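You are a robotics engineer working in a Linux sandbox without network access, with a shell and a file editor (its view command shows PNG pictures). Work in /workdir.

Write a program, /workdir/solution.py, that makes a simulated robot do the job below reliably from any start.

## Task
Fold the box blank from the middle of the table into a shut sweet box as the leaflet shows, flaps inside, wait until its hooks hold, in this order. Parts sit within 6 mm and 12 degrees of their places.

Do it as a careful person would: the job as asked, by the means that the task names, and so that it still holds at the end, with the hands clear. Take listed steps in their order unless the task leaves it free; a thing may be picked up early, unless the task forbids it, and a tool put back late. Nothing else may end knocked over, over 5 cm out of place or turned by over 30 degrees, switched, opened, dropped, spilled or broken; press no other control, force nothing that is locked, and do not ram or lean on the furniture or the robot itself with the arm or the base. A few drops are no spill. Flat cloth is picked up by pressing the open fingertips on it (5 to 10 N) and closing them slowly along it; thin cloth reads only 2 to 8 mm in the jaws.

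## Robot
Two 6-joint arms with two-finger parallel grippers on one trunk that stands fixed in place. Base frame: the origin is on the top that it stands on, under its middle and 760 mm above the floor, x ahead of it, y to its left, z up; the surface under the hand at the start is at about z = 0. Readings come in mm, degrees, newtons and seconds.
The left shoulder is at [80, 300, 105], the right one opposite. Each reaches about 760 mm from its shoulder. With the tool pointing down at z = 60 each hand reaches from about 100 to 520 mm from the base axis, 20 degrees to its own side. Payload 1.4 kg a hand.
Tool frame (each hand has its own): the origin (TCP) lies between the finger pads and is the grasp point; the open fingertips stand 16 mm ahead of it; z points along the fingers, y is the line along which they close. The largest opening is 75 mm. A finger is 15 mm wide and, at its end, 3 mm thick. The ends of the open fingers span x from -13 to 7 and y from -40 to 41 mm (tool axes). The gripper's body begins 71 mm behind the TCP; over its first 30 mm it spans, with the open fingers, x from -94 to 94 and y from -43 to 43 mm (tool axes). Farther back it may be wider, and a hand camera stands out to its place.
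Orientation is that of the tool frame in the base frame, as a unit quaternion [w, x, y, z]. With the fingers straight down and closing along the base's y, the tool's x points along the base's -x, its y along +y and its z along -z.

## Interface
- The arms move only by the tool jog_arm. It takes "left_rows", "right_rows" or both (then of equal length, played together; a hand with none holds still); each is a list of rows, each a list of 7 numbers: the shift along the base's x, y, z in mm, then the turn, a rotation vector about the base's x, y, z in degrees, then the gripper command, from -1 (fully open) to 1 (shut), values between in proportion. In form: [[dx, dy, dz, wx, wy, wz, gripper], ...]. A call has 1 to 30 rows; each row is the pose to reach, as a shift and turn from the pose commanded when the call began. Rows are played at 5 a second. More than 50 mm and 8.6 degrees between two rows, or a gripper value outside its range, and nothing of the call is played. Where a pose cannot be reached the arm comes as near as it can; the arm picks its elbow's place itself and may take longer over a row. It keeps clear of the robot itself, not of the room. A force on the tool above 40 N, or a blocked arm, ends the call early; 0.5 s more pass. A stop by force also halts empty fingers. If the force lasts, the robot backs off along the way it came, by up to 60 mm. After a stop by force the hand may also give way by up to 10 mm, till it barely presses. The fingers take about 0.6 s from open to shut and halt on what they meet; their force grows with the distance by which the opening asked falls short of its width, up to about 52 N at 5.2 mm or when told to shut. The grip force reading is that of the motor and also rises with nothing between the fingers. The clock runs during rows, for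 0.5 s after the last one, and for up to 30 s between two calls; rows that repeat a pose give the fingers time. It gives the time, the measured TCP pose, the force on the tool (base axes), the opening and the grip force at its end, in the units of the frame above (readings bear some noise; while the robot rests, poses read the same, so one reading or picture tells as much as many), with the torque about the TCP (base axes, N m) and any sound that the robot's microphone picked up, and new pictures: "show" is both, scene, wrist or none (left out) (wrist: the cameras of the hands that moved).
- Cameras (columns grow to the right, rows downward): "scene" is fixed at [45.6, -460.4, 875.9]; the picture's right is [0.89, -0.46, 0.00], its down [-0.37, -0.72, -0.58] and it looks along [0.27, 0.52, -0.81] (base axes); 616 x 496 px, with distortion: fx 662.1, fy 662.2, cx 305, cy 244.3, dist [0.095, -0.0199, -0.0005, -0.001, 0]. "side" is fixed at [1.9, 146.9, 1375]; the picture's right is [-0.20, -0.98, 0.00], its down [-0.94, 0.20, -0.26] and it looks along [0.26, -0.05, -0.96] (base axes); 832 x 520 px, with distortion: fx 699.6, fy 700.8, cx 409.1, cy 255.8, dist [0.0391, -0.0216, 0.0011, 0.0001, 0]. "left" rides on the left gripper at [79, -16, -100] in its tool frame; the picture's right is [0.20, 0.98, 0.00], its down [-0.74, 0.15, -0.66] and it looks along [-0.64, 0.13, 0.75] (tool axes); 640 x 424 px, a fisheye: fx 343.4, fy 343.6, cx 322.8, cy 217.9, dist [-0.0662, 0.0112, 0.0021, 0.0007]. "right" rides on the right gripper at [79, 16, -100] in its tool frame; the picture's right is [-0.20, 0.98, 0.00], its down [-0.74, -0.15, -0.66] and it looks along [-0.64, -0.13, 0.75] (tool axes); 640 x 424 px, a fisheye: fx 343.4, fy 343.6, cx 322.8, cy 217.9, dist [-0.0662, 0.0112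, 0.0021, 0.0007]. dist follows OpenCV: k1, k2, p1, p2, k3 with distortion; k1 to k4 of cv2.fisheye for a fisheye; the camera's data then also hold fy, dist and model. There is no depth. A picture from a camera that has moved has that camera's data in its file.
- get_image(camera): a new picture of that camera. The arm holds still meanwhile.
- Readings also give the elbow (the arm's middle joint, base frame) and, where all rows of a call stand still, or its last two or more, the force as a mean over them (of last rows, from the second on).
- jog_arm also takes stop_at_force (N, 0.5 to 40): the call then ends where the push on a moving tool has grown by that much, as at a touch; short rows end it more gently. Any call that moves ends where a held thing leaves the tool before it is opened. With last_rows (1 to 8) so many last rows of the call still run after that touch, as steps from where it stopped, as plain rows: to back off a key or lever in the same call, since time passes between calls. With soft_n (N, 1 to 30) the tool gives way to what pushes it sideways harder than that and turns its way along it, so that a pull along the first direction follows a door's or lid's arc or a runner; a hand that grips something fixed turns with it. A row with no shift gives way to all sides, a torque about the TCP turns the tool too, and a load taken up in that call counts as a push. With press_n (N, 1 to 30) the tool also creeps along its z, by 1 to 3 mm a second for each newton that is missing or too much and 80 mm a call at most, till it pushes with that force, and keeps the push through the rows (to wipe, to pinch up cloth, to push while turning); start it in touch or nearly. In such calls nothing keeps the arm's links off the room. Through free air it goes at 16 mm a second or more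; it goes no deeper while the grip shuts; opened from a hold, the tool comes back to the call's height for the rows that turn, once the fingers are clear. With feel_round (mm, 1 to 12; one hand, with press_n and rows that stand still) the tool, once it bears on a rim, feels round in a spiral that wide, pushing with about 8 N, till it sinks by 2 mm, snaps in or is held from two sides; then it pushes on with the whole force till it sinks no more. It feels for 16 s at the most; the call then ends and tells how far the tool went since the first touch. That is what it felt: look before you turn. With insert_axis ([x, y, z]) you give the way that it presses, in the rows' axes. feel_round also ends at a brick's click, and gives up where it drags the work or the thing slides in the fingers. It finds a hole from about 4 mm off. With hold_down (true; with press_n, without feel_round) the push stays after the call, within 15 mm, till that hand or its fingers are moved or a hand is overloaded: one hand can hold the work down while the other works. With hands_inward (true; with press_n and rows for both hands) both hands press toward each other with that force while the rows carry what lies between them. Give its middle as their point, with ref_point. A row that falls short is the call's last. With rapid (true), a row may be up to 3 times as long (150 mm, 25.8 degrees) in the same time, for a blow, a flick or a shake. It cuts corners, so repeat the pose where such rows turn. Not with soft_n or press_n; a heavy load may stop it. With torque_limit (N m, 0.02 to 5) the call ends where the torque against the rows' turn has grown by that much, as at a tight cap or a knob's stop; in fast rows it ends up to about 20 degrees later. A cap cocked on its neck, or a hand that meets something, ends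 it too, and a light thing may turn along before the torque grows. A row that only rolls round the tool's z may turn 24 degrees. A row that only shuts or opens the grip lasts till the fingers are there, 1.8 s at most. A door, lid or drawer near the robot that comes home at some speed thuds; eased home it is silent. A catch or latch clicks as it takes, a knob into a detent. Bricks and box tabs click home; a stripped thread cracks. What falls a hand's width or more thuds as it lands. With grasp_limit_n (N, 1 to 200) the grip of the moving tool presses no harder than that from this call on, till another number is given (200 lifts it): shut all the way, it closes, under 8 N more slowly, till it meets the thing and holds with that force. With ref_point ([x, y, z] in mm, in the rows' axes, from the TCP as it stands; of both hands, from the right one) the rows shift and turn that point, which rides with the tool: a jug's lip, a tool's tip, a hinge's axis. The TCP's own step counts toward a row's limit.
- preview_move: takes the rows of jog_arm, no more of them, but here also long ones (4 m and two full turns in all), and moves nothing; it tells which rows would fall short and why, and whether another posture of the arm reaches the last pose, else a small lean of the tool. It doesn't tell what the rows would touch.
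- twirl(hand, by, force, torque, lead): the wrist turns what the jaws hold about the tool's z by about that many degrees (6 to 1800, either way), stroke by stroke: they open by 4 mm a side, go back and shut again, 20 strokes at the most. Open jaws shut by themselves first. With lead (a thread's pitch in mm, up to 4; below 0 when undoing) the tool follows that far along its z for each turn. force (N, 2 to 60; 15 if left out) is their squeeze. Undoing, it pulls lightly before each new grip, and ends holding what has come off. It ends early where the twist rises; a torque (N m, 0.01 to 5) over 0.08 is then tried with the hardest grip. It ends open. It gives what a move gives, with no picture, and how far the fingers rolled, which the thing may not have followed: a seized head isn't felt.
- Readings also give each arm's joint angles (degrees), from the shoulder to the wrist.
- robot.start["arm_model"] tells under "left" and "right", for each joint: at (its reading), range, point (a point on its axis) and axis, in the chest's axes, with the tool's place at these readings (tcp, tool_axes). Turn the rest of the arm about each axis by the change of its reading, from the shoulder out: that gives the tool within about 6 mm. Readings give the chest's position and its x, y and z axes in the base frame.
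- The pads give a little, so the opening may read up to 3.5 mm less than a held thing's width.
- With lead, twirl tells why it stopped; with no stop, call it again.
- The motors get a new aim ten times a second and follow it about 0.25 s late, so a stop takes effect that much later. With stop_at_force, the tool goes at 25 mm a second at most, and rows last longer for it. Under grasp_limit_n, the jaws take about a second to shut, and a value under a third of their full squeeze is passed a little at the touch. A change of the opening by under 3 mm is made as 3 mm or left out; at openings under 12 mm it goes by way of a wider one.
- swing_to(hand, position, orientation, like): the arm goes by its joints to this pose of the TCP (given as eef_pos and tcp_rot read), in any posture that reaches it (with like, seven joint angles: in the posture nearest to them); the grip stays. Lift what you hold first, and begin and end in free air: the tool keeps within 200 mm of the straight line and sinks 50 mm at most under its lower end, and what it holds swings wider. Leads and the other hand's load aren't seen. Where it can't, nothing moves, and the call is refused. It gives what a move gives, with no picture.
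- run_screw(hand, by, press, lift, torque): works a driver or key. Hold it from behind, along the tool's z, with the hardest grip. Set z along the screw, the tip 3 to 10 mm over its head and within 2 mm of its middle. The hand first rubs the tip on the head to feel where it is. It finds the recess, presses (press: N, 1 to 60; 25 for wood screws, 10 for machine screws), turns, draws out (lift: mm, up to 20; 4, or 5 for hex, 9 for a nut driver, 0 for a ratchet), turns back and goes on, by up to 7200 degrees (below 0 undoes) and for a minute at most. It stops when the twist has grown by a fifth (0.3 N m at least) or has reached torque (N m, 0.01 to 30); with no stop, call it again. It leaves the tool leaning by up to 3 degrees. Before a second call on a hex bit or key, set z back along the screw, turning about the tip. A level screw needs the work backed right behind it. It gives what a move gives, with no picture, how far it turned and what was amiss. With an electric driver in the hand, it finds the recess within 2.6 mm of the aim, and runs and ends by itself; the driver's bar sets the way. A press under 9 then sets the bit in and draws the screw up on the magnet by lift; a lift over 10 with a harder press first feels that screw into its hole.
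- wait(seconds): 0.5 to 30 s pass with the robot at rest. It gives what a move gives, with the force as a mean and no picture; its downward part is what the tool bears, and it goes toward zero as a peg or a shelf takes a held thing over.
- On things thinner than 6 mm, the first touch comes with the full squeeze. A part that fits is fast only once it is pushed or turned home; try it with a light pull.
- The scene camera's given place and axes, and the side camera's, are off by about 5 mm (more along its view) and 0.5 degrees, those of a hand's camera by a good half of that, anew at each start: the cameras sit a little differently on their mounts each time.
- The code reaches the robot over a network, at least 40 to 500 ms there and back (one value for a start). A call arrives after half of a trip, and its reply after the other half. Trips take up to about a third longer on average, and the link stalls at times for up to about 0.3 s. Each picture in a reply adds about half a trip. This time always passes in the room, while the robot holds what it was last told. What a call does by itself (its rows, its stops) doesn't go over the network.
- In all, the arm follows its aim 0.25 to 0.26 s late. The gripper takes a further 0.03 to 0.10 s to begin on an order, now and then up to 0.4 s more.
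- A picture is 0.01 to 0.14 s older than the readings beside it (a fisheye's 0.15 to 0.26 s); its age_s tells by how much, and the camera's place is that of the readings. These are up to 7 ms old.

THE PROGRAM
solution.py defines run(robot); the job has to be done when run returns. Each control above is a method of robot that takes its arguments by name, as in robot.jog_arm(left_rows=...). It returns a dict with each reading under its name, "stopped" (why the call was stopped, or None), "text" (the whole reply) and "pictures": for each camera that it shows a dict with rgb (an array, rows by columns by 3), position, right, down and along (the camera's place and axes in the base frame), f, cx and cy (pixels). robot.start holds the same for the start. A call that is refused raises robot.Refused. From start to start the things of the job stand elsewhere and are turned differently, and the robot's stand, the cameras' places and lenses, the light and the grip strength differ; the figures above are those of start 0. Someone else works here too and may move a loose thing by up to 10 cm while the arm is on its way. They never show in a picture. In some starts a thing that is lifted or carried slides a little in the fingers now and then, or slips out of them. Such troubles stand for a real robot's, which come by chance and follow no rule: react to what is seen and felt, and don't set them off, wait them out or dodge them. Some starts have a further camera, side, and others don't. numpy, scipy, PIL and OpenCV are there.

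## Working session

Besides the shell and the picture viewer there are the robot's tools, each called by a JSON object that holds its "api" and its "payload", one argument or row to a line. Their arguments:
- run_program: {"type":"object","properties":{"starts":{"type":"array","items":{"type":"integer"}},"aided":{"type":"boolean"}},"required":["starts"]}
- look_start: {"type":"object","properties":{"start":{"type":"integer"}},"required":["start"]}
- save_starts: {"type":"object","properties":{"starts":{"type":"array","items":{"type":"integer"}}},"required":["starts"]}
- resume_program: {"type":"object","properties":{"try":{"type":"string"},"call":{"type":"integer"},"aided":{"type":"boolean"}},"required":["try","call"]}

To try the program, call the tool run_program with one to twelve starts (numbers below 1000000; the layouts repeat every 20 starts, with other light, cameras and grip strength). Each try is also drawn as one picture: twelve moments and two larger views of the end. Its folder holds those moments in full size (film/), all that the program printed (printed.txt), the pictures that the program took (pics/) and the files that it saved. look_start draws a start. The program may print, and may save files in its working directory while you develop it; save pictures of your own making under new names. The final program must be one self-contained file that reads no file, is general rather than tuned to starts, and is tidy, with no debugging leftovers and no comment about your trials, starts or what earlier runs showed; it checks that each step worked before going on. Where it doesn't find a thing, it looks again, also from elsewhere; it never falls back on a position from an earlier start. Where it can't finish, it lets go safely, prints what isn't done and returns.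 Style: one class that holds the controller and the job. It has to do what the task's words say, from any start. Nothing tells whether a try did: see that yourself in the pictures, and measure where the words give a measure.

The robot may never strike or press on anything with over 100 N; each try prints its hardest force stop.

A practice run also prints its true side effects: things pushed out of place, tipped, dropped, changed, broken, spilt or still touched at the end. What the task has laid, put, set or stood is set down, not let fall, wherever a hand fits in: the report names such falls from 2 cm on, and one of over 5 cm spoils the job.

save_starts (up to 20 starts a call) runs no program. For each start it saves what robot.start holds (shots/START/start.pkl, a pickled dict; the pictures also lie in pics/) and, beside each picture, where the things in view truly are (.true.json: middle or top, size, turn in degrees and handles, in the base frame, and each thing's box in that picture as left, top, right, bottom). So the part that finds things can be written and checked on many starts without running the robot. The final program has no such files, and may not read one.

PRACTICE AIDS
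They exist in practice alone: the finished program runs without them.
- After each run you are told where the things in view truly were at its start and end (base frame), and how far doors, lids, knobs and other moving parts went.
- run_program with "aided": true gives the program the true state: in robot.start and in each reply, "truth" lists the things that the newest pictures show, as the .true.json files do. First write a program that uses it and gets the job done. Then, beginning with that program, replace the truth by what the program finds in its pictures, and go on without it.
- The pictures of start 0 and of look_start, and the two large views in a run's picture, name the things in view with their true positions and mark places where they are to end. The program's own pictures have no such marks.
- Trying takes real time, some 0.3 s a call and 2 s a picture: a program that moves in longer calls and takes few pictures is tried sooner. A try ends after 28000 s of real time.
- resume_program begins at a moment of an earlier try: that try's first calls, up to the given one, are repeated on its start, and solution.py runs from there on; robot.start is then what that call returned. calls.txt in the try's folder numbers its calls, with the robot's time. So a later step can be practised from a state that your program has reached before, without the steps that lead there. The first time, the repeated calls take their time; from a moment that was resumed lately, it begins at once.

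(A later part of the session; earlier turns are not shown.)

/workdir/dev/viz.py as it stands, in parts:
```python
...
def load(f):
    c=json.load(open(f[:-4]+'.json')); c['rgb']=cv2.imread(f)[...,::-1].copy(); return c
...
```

```bash
cd /workdir && cat > tmp/b2.py <<'E'
import pickle,numpy as np,itertools,collections
D=pickle.load(open('tmp/b1.pkl','rb'))
def ev(w,sets,show=False):
    bad=collections.Counter(); n=0; L=[]
    for f,prof in D:
        for name,(tr,a,R) in prof.items():
            for s in sets:
                m=(R[:,s]@np.array(w)).sum(1); e=tr[m.argmax()]-a; n+=1
                if abs(e)>8: bad[name[:-1] if name[-1] in 'LR' else name]+=1; L.append((f[14:17],f[23:-4],name,s,round(a),round(a+e),round(m.max()-m[abs(tr-a)<3.1].max(),1)))
    if show:
        for l in L: print('    ',l)
    return sum(bad.values()),n,dict(bad)
for w in [(1,0,0,0,0),(0,1,0,0,0),(0,0,1,0,0),(0,0,0,.01,.01)]+[(0,e,1-e,p,n) for e in (0,1) for p,n in ((.003,.01),(.01,.01),(.01,.03),(.03,.03),(.03,.1))]:
    print(w,ev(w,[[0,1,2,3]]),ev(w,[[0,1],[2,3]])[:2])
ev((0,0,1,.01,.03),[[0,1,2,3]],True)
E
python tmp/b2.py
```

```text
(1, 0, 0, 0, 0) (82, 288, {'tuck': 16, 'corner': 20, 'lid': 20, 'fhook': 3, 'back': 8, 'side': 15}) (227, 576)
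(0, 1, 0, 0, 0) (42, 288, {'corner': 20, 'tuck': 4, 'fhook': 3, 'side': 15}) (136, 576)
(0, 0, 1, 0, 0) (25, 288, {'tuck': 5, 'corner': 12, 'side': 6, 'fhook': 2}) (109, 576)
(0, 0, 0, 0.01, 0.01) (92, 288, {'tuck': 11, 'corner': 32, 'side': 21, 'fhook': 14, 'bhook': 13, 'lid': 1}) (219, 576)
(0, 0, 1, 0.003, 0.01) (22, 288, {'tuck': 5, 'corner': 10, 'side': 5, 'fhook': 2}) (105, 576)
(0, 0, 1, 0.01, 0.01) (21, 288, {'tuck': 5, 'corner': 9, 'side': 5, 'fhook': 2}) (103, 576)
(0, 0, 1, 0.01, 0.03) (22, 288, {'tuck': 5, 'fhook': 3, 'corner': 9, 'side': 5}) (107, 576)
(0, 0, 1, 0.03, 0.03) (23, 288, {'tuck': 6, 'fhook': 3, 'corner': 9, 'side': 5}) (105, 576)
(0, 0, 1, 0.03, 0.1) (22, 288, {'tuck': 5, 'fhook': 4, 'corner': 8, 'side': 5}) (100, 576)
(0, 1, 0, 0.003, 0.01) (40, 288, {'corner': 18, 'tuck': 4, 'fhook': 3, 'side': 15}) (132, 576)
(0, 1, 0, 0.01, 0.01) (40, 288, {'corner': 18, 'tuck': 4, 'fhook': 3, 'side': 15}) (130, 576)
(0, 1, 0, 0.01, 0.03) (40, 288, {'tuck': 5, 'fhook': 3, 'corner': 17, 'side': 15}) (125, 576)
(0, 1, 0, 0.03, 0.03) (37, 288, {'tuck': 5, 'fhook': 3, 'corner': 14, 'side': 15}) (118, 576)
(0, 1, 0, 0.03, 0.1) (36, 288, {'tuck': 5, 'fhook': 4, 'corner': 13, 'side': 14}) (128, 576)
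     ('108', 'hook_left_end', 'tuck', [0, 1, 2, 3], 28, 13, np.float64(1.6))
     ('108', 'hook_left_end', 'fhookR', [0, 1, 2, 3], 1, 115, np.float64(4.5))
     ('108', 'hook_left_end', 'cornerL', [0, 1, 2, 3], 40, 64, np.float64(1.5))
     ('108', 'hook_right_end', 'tuck', [0, 1, 2, 3], 26, 14, np.float64(2.5))
     ('108', 'hook_right_end', 'cornerL', [0, 1, 2, 3], 40, 28, np.float64(1.1))
     ('108', 'raise_walls', 'cornerR', [0, 1, 2, 3], 16, 0, np.float64(2.2))
     ('108', 'tuck_in', 'sideR', [0, 1, 2, 3], 88, 76, np.float64(8.0))
     ('114', 'raise_walls', 'tuck', [0, 1, 2, 3], 30, 18, np.float64(3.4))
     ('217', 'hook_left_end', 'fhookR', [0, 1, 2, 3], 1, 31, np.float64(11.2))
     ('217', 'hook_left_end', 'cornerR', [0, 1, 2, 3], 15, 0, np.float64(1.7))
     ('217', 'hook_right_end', 'cornerR', [0, 1, 2, 3], 15, 0, np.float64(1.9))
     ('217', 'tuck_in', 'tuck', [0, 1, 2, 3], 94, 106, np.float64(37.5))
     ('217', 'tuck_in', 'sideR', [0, 1, 2, 3], 89, 113, np.float64(9.0))
     ('217', 'tuck_in', 'sideL', [0, 1, 2, 3], 88, 76, np.float64(6.2))
     ('218', 'hook_left_end', 'fhookR', [0, 1, 2, 3], 1, 94, np.float64(19.1))
     ('218', 'hook_left_end', 'cornerL', [0, 1, 2, 3], 40, -20, np.float64(0.3))
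     ('218', 'hook_right_end', 'cornerL', [0, 1, 2, 3], 39, 24, np.float64(0.4))
     ('218', 'raise_walls', 'cornerL', [0, 1, 2, 3], 41, 26, np.float64(0.0))
     ('218', 'tuck_in', 'tuck', [0, 1, 2, 3], 94, 103, np.float64(32.4))
     ('218', 'tuck_in', 'sideR', [0, 1, 2, 3], 89, 113, np.float64(9.2))
     ('218', 'tuck_in', 'sideL', [0, 1, 2, 3], 89, 113, np.float64(4.8))
     ('218', 'tuck_in', 'cornerL', [0, 1, 2, 3], 89, 68, np.float64(1.2))
```

```bash
cd /workdir; ls; ls dev tmp | head -100; wc -l dev/sol.py
```

```text
dev
pics
runs
shots
solution.py
start0
tmp
dev:
__pycache__
core.py
core_v1.py
ctl.py
data.py
full.py
geo.py
harness.py
job.py
job_v1.py
kin.py
model0.py
mont.py
replay.py
sol.py
sol_v1.py
sol_v2.py
sol_v3.py
track.py
viz.py

tmp:
b1.pkl
b1.py
b2.py
blank.png
blank2.png
cal1.py
cal2.py
cal3.py
carry.py
chk.sh
cmp.py
col.pkl
col.py
det.py
dry.py
dry.txt
e1
e1.pkl
e2
e2.pkl
ev.py
ev2.py
ev2s.py
frames.pkl
leaf.png
m.png
m2.png
pp.py
prof.py
r1.py
rect.py
scenes0.png
scenes1.png
show.py
t.py
t1.py
t2.py
t3.py
t4.py
t5.py
top.py
tri.py
w.sh
which
1193 dev/sol.py
```

```bash
cd /workdir; sed -n 1,520p dev/sol.py
```

```text
"""Folds a sweet box from its blank with two arms.

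A jointed model of the blank is fitted to the edges in the hand cameras' pictures, together with the
errors of both arms. Every fold is planned on that model and measured afterwards. When a step fails,
the robot lets go, finds the box again and goes on from the first step whose result is missing.
"""
import contextlib
import itertools

import cv2
import numpy as np
from scipy.sparse.csgraph import dijkstra
from scipy.spatial import KDTree
from scipy.spatial.transform import Rotation

# ---------------------------------------------------------------- geometry


def unit(v):
    v = np.asarray(v, float)
    return v / np.linalg.norm(v)


def rot(v):
    """Rotation matrix of a rotation vector in degrees."""
    return cv2.Rodrigues(np.radians(np.asarray(v, float)))[0]


def rotvec(R):
    return Rotation.from_matrix(R).as_rotvec(degrees=True)


def frame(R=np.eye(3), p=(0, 0, 0)):
    T = np.eye(4)
    T[:3, :3], T[:3, 3] = R, p
    return T


def tool_frame(tip, z, x):
    """The frame at tip whose fingers point along z and whose camera side faces about x."""
    z, y = unit(z), unit(np.cross(z, x))
    return frame(np.column_stack([np.cross(y, z), y, z]), tip)


def turn_about(point, v):
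    R = rot(v)
    return frame(R, point - R @ point)


def inv(T):
    return frame(T[:3, :3].T, -T[:3, :3].T @ T[:3, 3])


def carry(T, X):
    return np.asarray(X, float) @ T[:3, :3].T + T[:3, 3]


def back_off(T, distance):
    return T @ frame(p=[0, 0, -distance])


def raised(T, height):
    return frame(p=[0, 0, height]) @ T


def on_table(yaw, x, y):
    return frame(rot([0, 0, yaw]), [x, y, 0])


def filled(points):
    """The points of a convex body and points on the lines between them."""
    points, f = points[::1 + len(points) // 30], np.linspace(0, 0.5, 3)[:, None, None, None]
    return (f * points[:, None] + (1 - f) * points[None]).reshape(-1, 3)


def squared_up(M):
    U, _, V = np.linalg.svd(M)
    return U @ V


def twist(axis, point):
    """Motion of one degree about a line, as (rotation, shift of the origin)."""
    return np.radians(np.r_[axis, np.cross(point, axis)])


def shift(axis):
    return np.r_[0, 0, 0, axis]


def sin(a):
    return np.sin(np.radians(a))


def cos(a):
    return np.cos(np.radians(a))


def project(cam, X):
    """Points in camera axes to pixels."""
    k, x, y, z = cam['dist'], X[..., 0], X[..., 1], X[..., 2]
    if cam['model'] == 'fisheye':
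        r = np.hypot(x, y) + 1e-9
        t = np.arctan2(r, z)
        s = t * np.polyval([k[3], k[2], k[1], k[0], 1], t * t) / r
    else:
        z = np.maximum(z, 1)
        s = np.polyval([k[1], k[0], 1], np.minimum((x * x + y * y) / z ** 2, 1)) / z
    return np.stack([cam['f'] * x * s + cam['cx'], cam['fy'] * y * s + cam['cy']], -1)


def rays(cam, px):
    """Pixels to directions in camera axes."""
    k = cam['dist']
    a, b = (px[..., 0] - cam['cx']) / cam['f'], (px[..., 1] - cam['cy']) / cam['fy']
    d = t = np.hypot(a, b) + 1e-9
    fisheye = cam['model'] == 'fisheye'
    for _ in range(8):
        t = d / np.polyval([k[3], k[2], k[1], k[0], 1] if fisheye else [k[1], k[0], 1], t * t)
    t = t if fisheye else np.arctan(t)
    return np.stack([a / d * np.sin(t), b / d * np.sin(t), np.cos(t)], -1)


def sample(image, px, how=cv2.INTER_LINEAR):
    return cv2.remap(image, px[..., 0].astype(np.float32), px[..., 1].astype(np.float32), how)


# ---------------------------------------------------------------- the blank
# Box axes: u along the floor, v toward the lid, z up. The end at +u is "R", that at -u is "L".
# A panel is (parent, point on its crease, outward direction, outline) on the flat blank.

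def blank_panels():
    ear = [(113 + 11 * cos(a), 87 + 11 * sin(a)) for a in np.linspace(-45, 130, 7)]
    hook = [(90.3, 55.3), (130.5, 57), (130.5, 63.5), (117.5, 76), *ear, (103, 93.5), (90.3, 104)]

    def strip(u, v0, v1):
        return [(-u, v0), (u, v0), (u, v1), (-u, v1)]

    panels = {'floor': (None, (0, 0), (0, 1), strip(89, -54, 54)),
              'front': ('floor', (0, -54), (0, -1), strip(90.3, -54, -104)),
              'back': ('floor', (0, 54), (0, 1), strip(90.3, 54, 104.3)),
              'lid': ('back', (0, 104.3), (0, 1), strip(87, 104.3, 210.3)),
              'tuck': ('lid', (0, 210.3), (0, 1), strip(85.5, 210.3, 240))}
    at_each_end = {'end': ('floor', [(89, -53), (138, -53), (138, 53), (89, 53)]),
                   'fhook': ('front', [(u, -v) for u, v in hook]),
                   'bhook': ('back', hook),
                   'side': ('lid', [(87, 106), (124, 114.5), (124, 201.5), (87, 209.5)]),
                   'corner': ('tuck', [(85.5, 211), (125.5, 218), (125.5, 238), (85.5, 240)])}
    for end, s in (('R', 1), ('L', -1)):
        for name, (parent, outline) in at_each_end.items():
            panels[name + end] = (parent, (s * outline[0][0], 0), (s, 0), [(s * u, v) for u, v in outline])
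    return panels


PANELS = blank_panels()
PANEL = {name: i for i, name in enumerate(PANELS)}
PARENT = [PANEL.get(p[0], -1) for p in PANELS.values()]
HINGE = np.array([[*p[1], 0] for p in PANELS.values()], float)
AXIS = np.array([[p[2][1], -p[2][0], 0] for p in PANELS.values()], float)
OUTLINE = [np.array(p[3], float) for p in PANELS.values()]
CARRIED_BY = np.zeros((len(PANELS), len(PANELS)), bool)
for _i in range(1, len(PANELS)):
    CARRIED_BY[_i] = CARRIED_BY[PARENT[_i]] | (np.arange(len(PANELS)) == _i)
RIM, CREASE, SLIT = range(3)


def edge_points(step=4.0):
    """Points on all edges of the flat blank: panel, kind, place, tangent, inward direction."""
    rows = []

    def add(i, a, b, kind, inward):
        count, t = max(1, round(np.linalg.norm(b - a) / step)), unit(b - a)
        for f in (np.arange(count) + 0.5) / count:
            rows.append([i, kind, *(a + f * (b - a)), 0, *t, 0, -inward * t[1], inward * t[0], 0])

    for i, P in enumerate(OUTLINE):
        Q = np.roll(P, -1, 0)
        inward = np.sign((P[:, 0] * Q[:, 1] - P[:, 1] * Q[:, 0]).sum())
        for a, b in zip(P, Q):
            on = [j for j in range(1, len(PANELS))
                  if abs(np.cross(np.c_[[a, b], [0, 0]] - HINGE[j], AXIS[j])).max() < 0.1]
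            if not any(PARENT[j] == i for j in on):
                add(i, a, b, CREASE if i in on else RIM, inward)
    for (end, s), t in itertools.product((('R', 1), ('L', -1)), (1, -1)):
        add(PANEL['end' + end], np.array([110 * s, 27 * t]), np.array([128 * s, 41.7 * t]), SLIT, 1)
    r = np.array(rows)
    return r[:, 0].astype(int), r[:, 1].astype(int), r[:, 2:5], r[:, 5:8], r[:, 8:11]


EDGE_PANEL, EDGE_KIND, EDGE_PLACE, EDGE_TANGENT, EDGE_INWARD = edge_points()
GRID = [np.vstack([EDGE_PLACE[EDGE_PANEL == i][::2] * f + np.r_[P.mean(0), 0] * (1 - f) for f in (1, 0.7, 0.4)])
        for i, P in enumerate(OUTLINE)]


def panel_frames(box, angles):
    T = [box]
    for i in range(1, len(PANELS)):
        T.append(T[PARENT[i]] @ turn_about(HINGE[i], AXIS[i] * angles[i]))
    return np.array(T)


def on_lid(u, along, depth, lid):
    """Box axes of a point so far along the lid from its hinge and so deep under it."""
    return np.array([u, 54 - along * sin(lid) - depth * cos(lid), 51.5 + along * cos(lid) - depth * sin(lid)])


def first_hit(T, D):
    """How far the rays D go to the nearest panel (frames T in camera axes); inf for a miss."""
    best = np.full(len(D), np.inf)
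    for F, a in zip(T, OUTLINE):
        o, d = -F[:3, 3] @ F[:3, :3], D @ F[:3, :3]
        t = -o[2] / np.where(abs(d[:, 2]) < 1e-9, 1e-9, d[:, 2])
        p = o[:2] + t[:, None] * d[:, :2]
        k = np.flatnonzero((t > 0) & (t < best) & (p > a.min(0)).all(1) & (p < a.max(0)).all(1))
        b, x, y = np.roll(a, -1, 0), p[k, :1], p[k, 1:]
        crossing = a[:, 0] + (y - a[:, 1]) * (b[:, 0] - a[:, 0]) / (b[:, 1] - a[:, 1] + 1e-9)
        k = k[(((a[:, 1] > y) != (b[:, 1] > y)) & (x < crossing)).sum(1) % 2 == 1]
        best[k] = t[k]
    return best


# ---------------------------------------------------------------- the robot

HANDS = ('left', 'right')
SIDE = {'left': -1, 'right': 1}
END = {'left': 'L', 'right': 'R'}
OTHER = {'left': 'right', 'right': 'left'}
HOME = np.array([-90.0, 270, -15])  # yaw, x and y at which both hands reach all creases
FAR = 520  # the leaflet and the finished boxes stand beyond this x
JOINTS = [0, 1, 3, 4, 5, 6]
TIP = frame(p=(0, 0, 16))
OPEN = 75.0
BALL = np.array([unit(v) for v in itertools.product((-1, 0, 1), repeat=3) if any(v)])


def hand_hulls(width):
    """Convex parts of a hand, in the frame of its fingertips."""
    hulls = []
    for s in (1, -1):
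        cuts = [[[x, s * (width / 2 + y), -back] for x, y in ((7, 0), (7, thick), (7 - wide, 0), (7 - wide, 0.6 * thick))]
                for back, wide, thick in ((0, 10, 1.7), (27, 34, 6.5), (50, 61, 16), (67, 98, 23), (88, 101, 23))]
        hulls += [np.array(a + b) for a, b in zip(cuts, cuts[1:])]
    return hulls + [np.array(list(itertools.product((-94, 10), (-45, 45), (-76, -116))), float)]


class Halt(Exception):
    """A step could not be done."""


class FellShort(Halt):
    """An arm would not go all of its way."""


# Parts of the estimated state: the box's pose and crease angles; for each arm its joint offsets,
# the shift and tilt of its base and the mount of its camera.
POSE, ANGLES = slice(0, 6), slice(6, 21)
ARM = {'left': 21, 'right': 38}
MOUNT = {'left': 32, 'right': 49}
STATE = 55
CARD_Z = 1.2


class BoxFolder:
    def __init__(self, robot):
        self.robot = robot
        self.now = dict(robot.start)
        self.model = {}
        for hand in HANDS:
            m, chest = robot.start['arm_model'][hand], np.array(robot.start['chest position'])
            self.model[hand] = dict(
                at=np.array(m['at'])[JOINTS], range=np.array(m['range'])[JOINTS],
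                point=np.array(m['point'])[JOINTS] + chest, axis=np.array([unit(m['axis'][j]) for j in JOINTS]),
                tool=frame(squared_up(np.array(m['tool_axes']).T), np.array(m['tcp']) + chest) @ TIP)
        self.aim = {hand: self.joints(hand) for hand in HANDS}
        self.width = {hand: OPEN for hand in HANDS}
        self.done = 0
        self.views = []
        self.prior = None
        self.x = np.zeros(STATE)
        self.x[3:6] = 310, 0, CARD_Z
        self.x[ANGLES] = [0, 35, 0, 0, 30] + [30] * 10
        arm = [2.5] * 6 + [7, 7, 7, 1, 1] + [0.4] * 3 + [3, 3, 4]
        self.P = np.diag(np.array([0.2, 0.2, 5, 12, 12, 0.3, 1e-3] + [20] * 14 + arm + arm) ** 2)

    # ------------------------------------------------------------ kinematics

    def chain(self, hand, q):
        """Fingertip frame, and a point and the direction of each joint's axis."""
        m, T, points, axes = self.model[hand], np.eye(4), [], []
        for point, axis, angle in zip(m['point'], m['axis'], q - m['at']):
            points.append(carry(T, point))
            axes.append(T[:3, :3] @ axis)
            T = T @ turn_about(point, axis * angle)
        return T @ m['tool'], np.array(points), np.array(axes)

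    def joints(self, hand):
        return np.array(self.now[hand + '_joint angles'])[JOINTS]

    def read_pose(self, hand):
        w, *xyz = self.now[hand + '_tcp_rot']
        return frame(Rotation.from_quat([*xyz, w]).as_matrix(), self.now[hand + '_eef_pos']) @ TIP

    def true_chain(self, hand, q, x=None):
        """Like chain, for where the arm truly is at the readings q."""
        c = (self.x if x is None else x)[ARM[hand]:]
        base = frame(p=c[6:9]) @ turn_about(self.model[hand]['point'][0], [c[9], c[10], 0])
        T, points, axes = self.chain(hand, q + c[:6])
        return base @ T, carry(base, points), axes @ base[:3, :3].T

    def pose(self, hand):
        return self.true_chain(hand, self.joints(hand))[0]

    def solve(self, hand, goal, seed=None):
        """Joint readings that truly bring the fingertips to goal; None if out of reach."""
        low, high = (self.model[hand]['range'] + [1.5, -1.5]).T
        toward = goal[:2, 3] - self.model[hand]['point'][0, :2]
        heading = np.degrees(np.arctan2(toward[1], toward[0]))
        for q in [seed] if seed is not None else [[-heading, 10, 80, 50, 90, r] for r in (0, 90, -90)]:
            for _ in range(40):
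                T, points, axes = self.true_chain(hand, np.array(q, float))
                miss = np.r_[goal[:3, 3] - T[:3, 3], 150 * np.radians(rotvec(goal[:3, :3] @ T[:3, :3].T))]
                if abs(miss).max() < 0.03:
                    return np.array(q, float)
                J = np.vstack([np.cross(axes, T[:3, 3] - points).T, 150 * axes.T])
                step = np.degrees(np.linalg.solve(J.T @ J + 25 * np.eye(6), J.T @ miss))
                q = np.clip(q + step * min(1, 25 / abs(step).max()), low, high)
        return None

    # ------------------------------------------------------------ seeing

    @property
    def box(self):
        return self.box_frame(self.x)

    @staticmethod
    def box_frame(x):
        return frame(rot([x[0], x[1], 0]) @ rot([0, 0, x[2]]), x[3:6])

    def angle(self, name):
        return self.x[ANGLES][PANEL[name]]

    def loosen(self, index, spread, value=None):
        """Forgets what is known of one number of the state."""
        self.views = []
        self.P[index, :] = self.P[:, index] = 0
        self.P[index, index] = spread ** 2
        if value is not None:
            self.x[index] = value

    def expect(self, spread, **angles):
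        for name, value in angles.items():
            self.loosen(ANGLES.start + PANEL[name], spread, value)

    def disturb(self, slide, turn, lift=0.3, tilt=0.3):
        """The box may have moved by so much."""
        for i, spread in ((0, tilt), (1, tilt), (5, lift)):
            self.loosen(i, spread, CARD_Z if i == 5 else 0)
        self.P[[2, 3, 4], [2, 3, 4]] += np.array([turn, slide, slide]) ** 2

    def camera(self, view, x):
        """A view's camera frame in state x, and the motion that each number of the state gives it."""
        name, C, motion = view['name'], view['given'], np.zeros((STATE, 6))
        if name in HANDS:
            (T, points, axes), i = self.true_chain(name, view['q'], x), MOUNT[name]
            C = T @ inv(view['read']) @ C @ frame(rot(x[i:i + 3]), x[i + 3:i + 6])
            motion[ARM[name]:i + 6] = ([twist(a, p) for a, p in zip(axes, points)] + [shift(e) for e in np.eye(3)]
                                       + [twist(e, points[0]) for e in np.eye(3)[:2]]
                                       + [twist(e, C[:3, 3]) for e in C[:3, :3].T] + [shift(e) for e in C[:3, :3].T])
        return C, motion

    def make_view(self, name, cam):
        """A picture's colours and brightness, its likeness to card, and where the robot does not hide it."""
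        view = dict(name=name, cam=cam, given=frame(
            squared_up(np.column_stack([cam['right'], cam['down'], cam['along']])), cam['position']))
        if name in HANDS:
            view.update(q=self.joints(name), read=self.read_pose(name))
        rgb = cam['rgb'].astype(np.float32)
        red, green, blue = cv2.split(np.log(cv2.GaussianBlur(rgb, (0, 0), 1.1) + 10))
        view['card'] = np.clip(((red + green) / 2 - blue) / 0.28, 0, 1)
        view['colours'] = cv2.split(cv2.GaussianBlur(rgb, (0, 0), 0.8))
        view['light'] = np.log(cv2.GaussianBlur(rgb.mean(2), (0, 0), 0.9) + 10)
        free = view['free'] = np.zeros(red.shape, np.uint8)
        free[3:-3, 3:-3] = 1
        if name in HANDS:
            free &= cv2.circle(np.zeros_like(free), (round(cam['cx']), round(cam['cy'])), 335, 1, -1)
        to_camera = inv(self.camera(view, self.x)[0])
        for hand in HANDS:
            for part in self.body(hand, self.joints(hand), self.now[hand + '_width'])[:9 if hand == name else None]:
                X = carry(to_camera, filled(part))
                X = X[X[:, 2] > 0.1 * np.linalg.norm(X, axis=1)]
                if len(X) > 2:
                    hull = cv2.convexHull(project(cam, X).round().astype(np.int32))
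                    cv2.fillConvexPoly(free, hull, 0)
                    cv2.polylines(free, [hull], True, 0, 21 if name in HANDS else 9)
        return view

    @staticmethod
    def edge_scores(view, T, reach, wanted=True):
        """For the edge points in sight: how much the picture looks like such an edge, across it."""
        cam, R = view['cam'], T[EDGE_PANEL, :3, :3]
        X = np.einsum('nij,nj->ni', R, EDGE_PLACE) + T[EDGE_PANEL, :3, 3]
        p = project(cam, X)
        along = project(cam, X + np.einsum('nij,nj->ni', R, EDGE_TANGENT)) - p
        inward = project(cam, X + np.einsum('nij,nj->ni', R, EDGE_INWARD)) - p
        scale, far = np.linalg.norm(along, axis=1) + 1e-9, np.linalg.norm(X, axis=1)
        along /= scale[:, None]
        n = along[:, ::-1] * [-1, 1]
        n *= np.where((inward * n).sum(1) < 0, 1, -1)[:, None]
        k = np.flatnonzero(wanted & (X[:, 2] > 0.3 * far) & (scale > 0.25)
                           & (sample(view['free'], p[:, None], cv2.INTER_NEAREST)[:, 0] > 0))
        k = k[first_hit(T, X[k]) > 1 - 2.5 / far[k]]
        if len(k) < 2:
            return None
        X, p, n, along, scale, kind = X[k], p[k], n[k], along[k], scale[k], EDGE_KIND[k]
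        within, beyond, farther = np.isfinite(first_hit(T, rays(cam, np.vstack(
            [p + n * o for o in (-3, 2.5, min(reach, 6) + 1)])))).reshape(3, -1)
        outline = within & ~beyond & ~farther & (kind != SLIT)
        fold = ~within & beyond & farther & (kind == CREASE)
        across = np.arange(-reach - 3, reach + 3.5)
        grid = (p[:, None, None] + n[:, None, None] * across[None, :, None, None]
                + (along * np.clip(1.4 * scale, 1, 3.5)[:, None])[:, None, None] * np.linspace(-1, 1, 5)[:, None])

        def profile(image):
            a = sample(image, grid.reshape(len(k), -1, 2)).reshape(len(k), -1, 5).mean(2)
            return {d: a[:, 3 + d:len(across) - 3 + d] for d in range(-3, 4)}

        c, light, free = profile(view['card']), profile(view['light']), profile(view['free'])
        colours = [profile(colour) for colour in view['colours']]
        jump = np.sqrt(sum((a[-1] - a[1]) ** 2 for a in colours))
        jump /= np.maximum(cv2.dilate(jump, np.ones((1, 5))), sum(a[-3] + a[3] for a in colours) / 75 + 1.2)
        step = 5 * jump * np.clip((c[-2] + c[-3] - c[2] - c[3]) / 2, -0.7, 0.7)
        ridge = light[0] - (light[-2] + light[2] + light[-3] + light[3]) / 4
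        sharp = abs(light[-1] - light[1])
        on_card = (np.minimum(c[-3], c[3]) > 0.25) & (within & beyond)[:, None]
        inner = np.choose(kind[:, None], [np.maximum(1.5 * ridge - 0.5 * sharp, sharp) / 0.04,
                                          np.maximum(2.2 * ridge - 0.5 * sharp, 0.8 * sharp) / 0.03, -ridge / 0.03])
        score = np.select([outline[:, None], fold[:, None], on_card], [step, -step, inner])
        score = np.maximum(score, 0) * (np.minimum(free[-3], free[3]) > 0.9)
        return dict(k=k, X=X, p=p, n=n, scale=scale, outline=outline | fold, inner=within & beyond, score=score)

    def find_edges(self, view, T, reach):
        """Adds how far from its expected place each edge point is seen, and a weight."""
        m = self.edge_scores(view, T, reach)
        if m:
            S, across = m['score'], np.arange(-reach, reach + 0.5)
            peak = np.zeros(S.shape, bool)
            peak[:, 1:-1] = (S[:, 1:-1] >= S[:, :-2]) & (S[:, 1:-1] > S[:, 2:])
            j = (np.minimum(S, 2.5 + 0.1 * S) * peak * np.exp(-(across / reach) ** 2)).argmax(1)
            i, j = np.arange(len(S)), np.clip(j, 1, len(across) - 2)
            a, b, c = S[i, j - 1], S[i, j], S[i, j + 1]
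            m['offset'] = across[j] + np.clip(0.5 * (a - c) / np.minimum(a - 2 * b + c, -1e-6), -0.5, 0.5)
            m['weight'] = (np.where(m['outline'], 1, 0.7 if reach <= 6 else 0.25)
                           * (peak[i, j] & (b > 1)) * np.minimum(m['scale'], 1))
        return m

    def linearise(self, views, x, reach):
        """Rows d(offset)/d(state, each camera's own wobble), offsets and weights."""
        panels = panel_frames(self.box_frame(x), x[ANGLES])
        box = ([twist(e, x[3:6]) for e in np.eye(3)] + [shift(e) for e in np.eye(3)]
               + [twist(F[:3, :3] @ a, carry(F, p)) for F, a, p in zip(panels, AXIS, HINGE)])
        out = []
        for i, view in enumerate(views):
            C, motion = self.camera(view, x)
            pivot, own = carry(C, [0, 0, 130]), slice(STATE + 6 * i, STATE + 6 * i + 6)
            C = frame(p=x[own][3:]) @ turn_about(pivot, x[own][:3]) @ C
            m = view['edges'] = self.find_edges(view, inv(C) @ panels, reach)
            view['panels'] = inv(C) @ panels
            if not m:
                continue
            g = np.stack([((project(view['cam'], m['X'] + 0.01 * e) - m['p']) * m['n']).sum(1) / 0.01
                          for e in np.eye(3)], 1) @ C[:3, :3].T
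            h = np.hstack([np.cross(carry(C, m['X']), g), g])
            J = np.zeros((len(h), len(x)))
            J[:, :STATE] = -h @ motion.T
            J[:, :ANGLES.stop] = h @ np.array(box).T
            J[:, ANGLES] *= CARRIED_BY[EDGE_PANEL[m['k']]]
            J[:, own] = -h @ np.array([twist(e, pivot) for e in np.eye(3)] + [shift(e) for e in np.eye(3)]).T
            out.append((J, m['offset'], m['weight']))
        return [np.concatenate(part) for part in zip(*out)]

    def fit(self, start, reaches):
        """The state that fits the views best, and its covariance."""
        views, wobble = self.views, np.zeros(6 * len(self.views))
        prior, x = np.r_[self.prior[0], wobble], np.r_[start, wobble]
        known = np.diag(np.r_[np.zeros(STATE), np.tile([0.3] * 3 + [0.9] * 3, len(views)) ** -2.0])
        known[:STATE, :STATE] = np.linalg.inv(self.prior[1])
        for reach in reaches:
            rows = self.linearise(views, x, reach)
            if not rows:
                return self.prior
            (J, offset, weight), spread, step = rows, max(reach / 4, 1), np.zeros(len(x))
            for widen in (2.5, 1, 1, 1, 1, 1):
                w = weight / (1 + ((offset - J @ step) / (widen * spread)) ** 2) ** 2 / (2 * spread) ** 2
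                H = J.T @ (J * w[:, None]) + known
                step = np.linalg.solve(H, J.T @ (w * offset) - known @ (x - prior))
            x += step
        self.linearise(views, x, 4)
        return x[:STATE], np.linalg.inv(H)[:STATE, :STATE]

    def scan_angles(self, x):
        """Tries each doubtful crease over its range and keeps the angle whose edges are seen best."""
        x = x.copy()
        boxes = [view['panels'][0] for view in self.views]
        angles, expected = x[ANGLES], self.prior[0][ANGLES]
        for i, spread in enumerate(np.sqrt(np.diag(self.prior[1])[ANGLES])):
            if spread < 4:
                continue
            trials, merits = [angles[i], *np.arange(-3 * spread, 3 * spread, 3.5) + expected[i]], []
            for angles[i] in trials:
                merit = -((angles[i] - expected[i]) / spread) ** 2
                for view, box in zip(self.views, boxes):
                    m = self.edge_scores(view, panel_frames(box, angles), 2, EDGE_PANEL == i)
                    if m:
                        merit += ((np.clip(m['score'].max(1), 0, 2) - 0.8) * np.minimum(m['scale'], 1)
                                  * np.where(m['outline'], 1, 0.5 * m['inner'])).sum()
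                merits.append(merit)
            angles[i] = trials[np.argmax(merits)]
        return x

    def absorb(self, views, anywhere=False):
        """Updates the state from new views; gives the share of the edges that is seen where it should be."""
```

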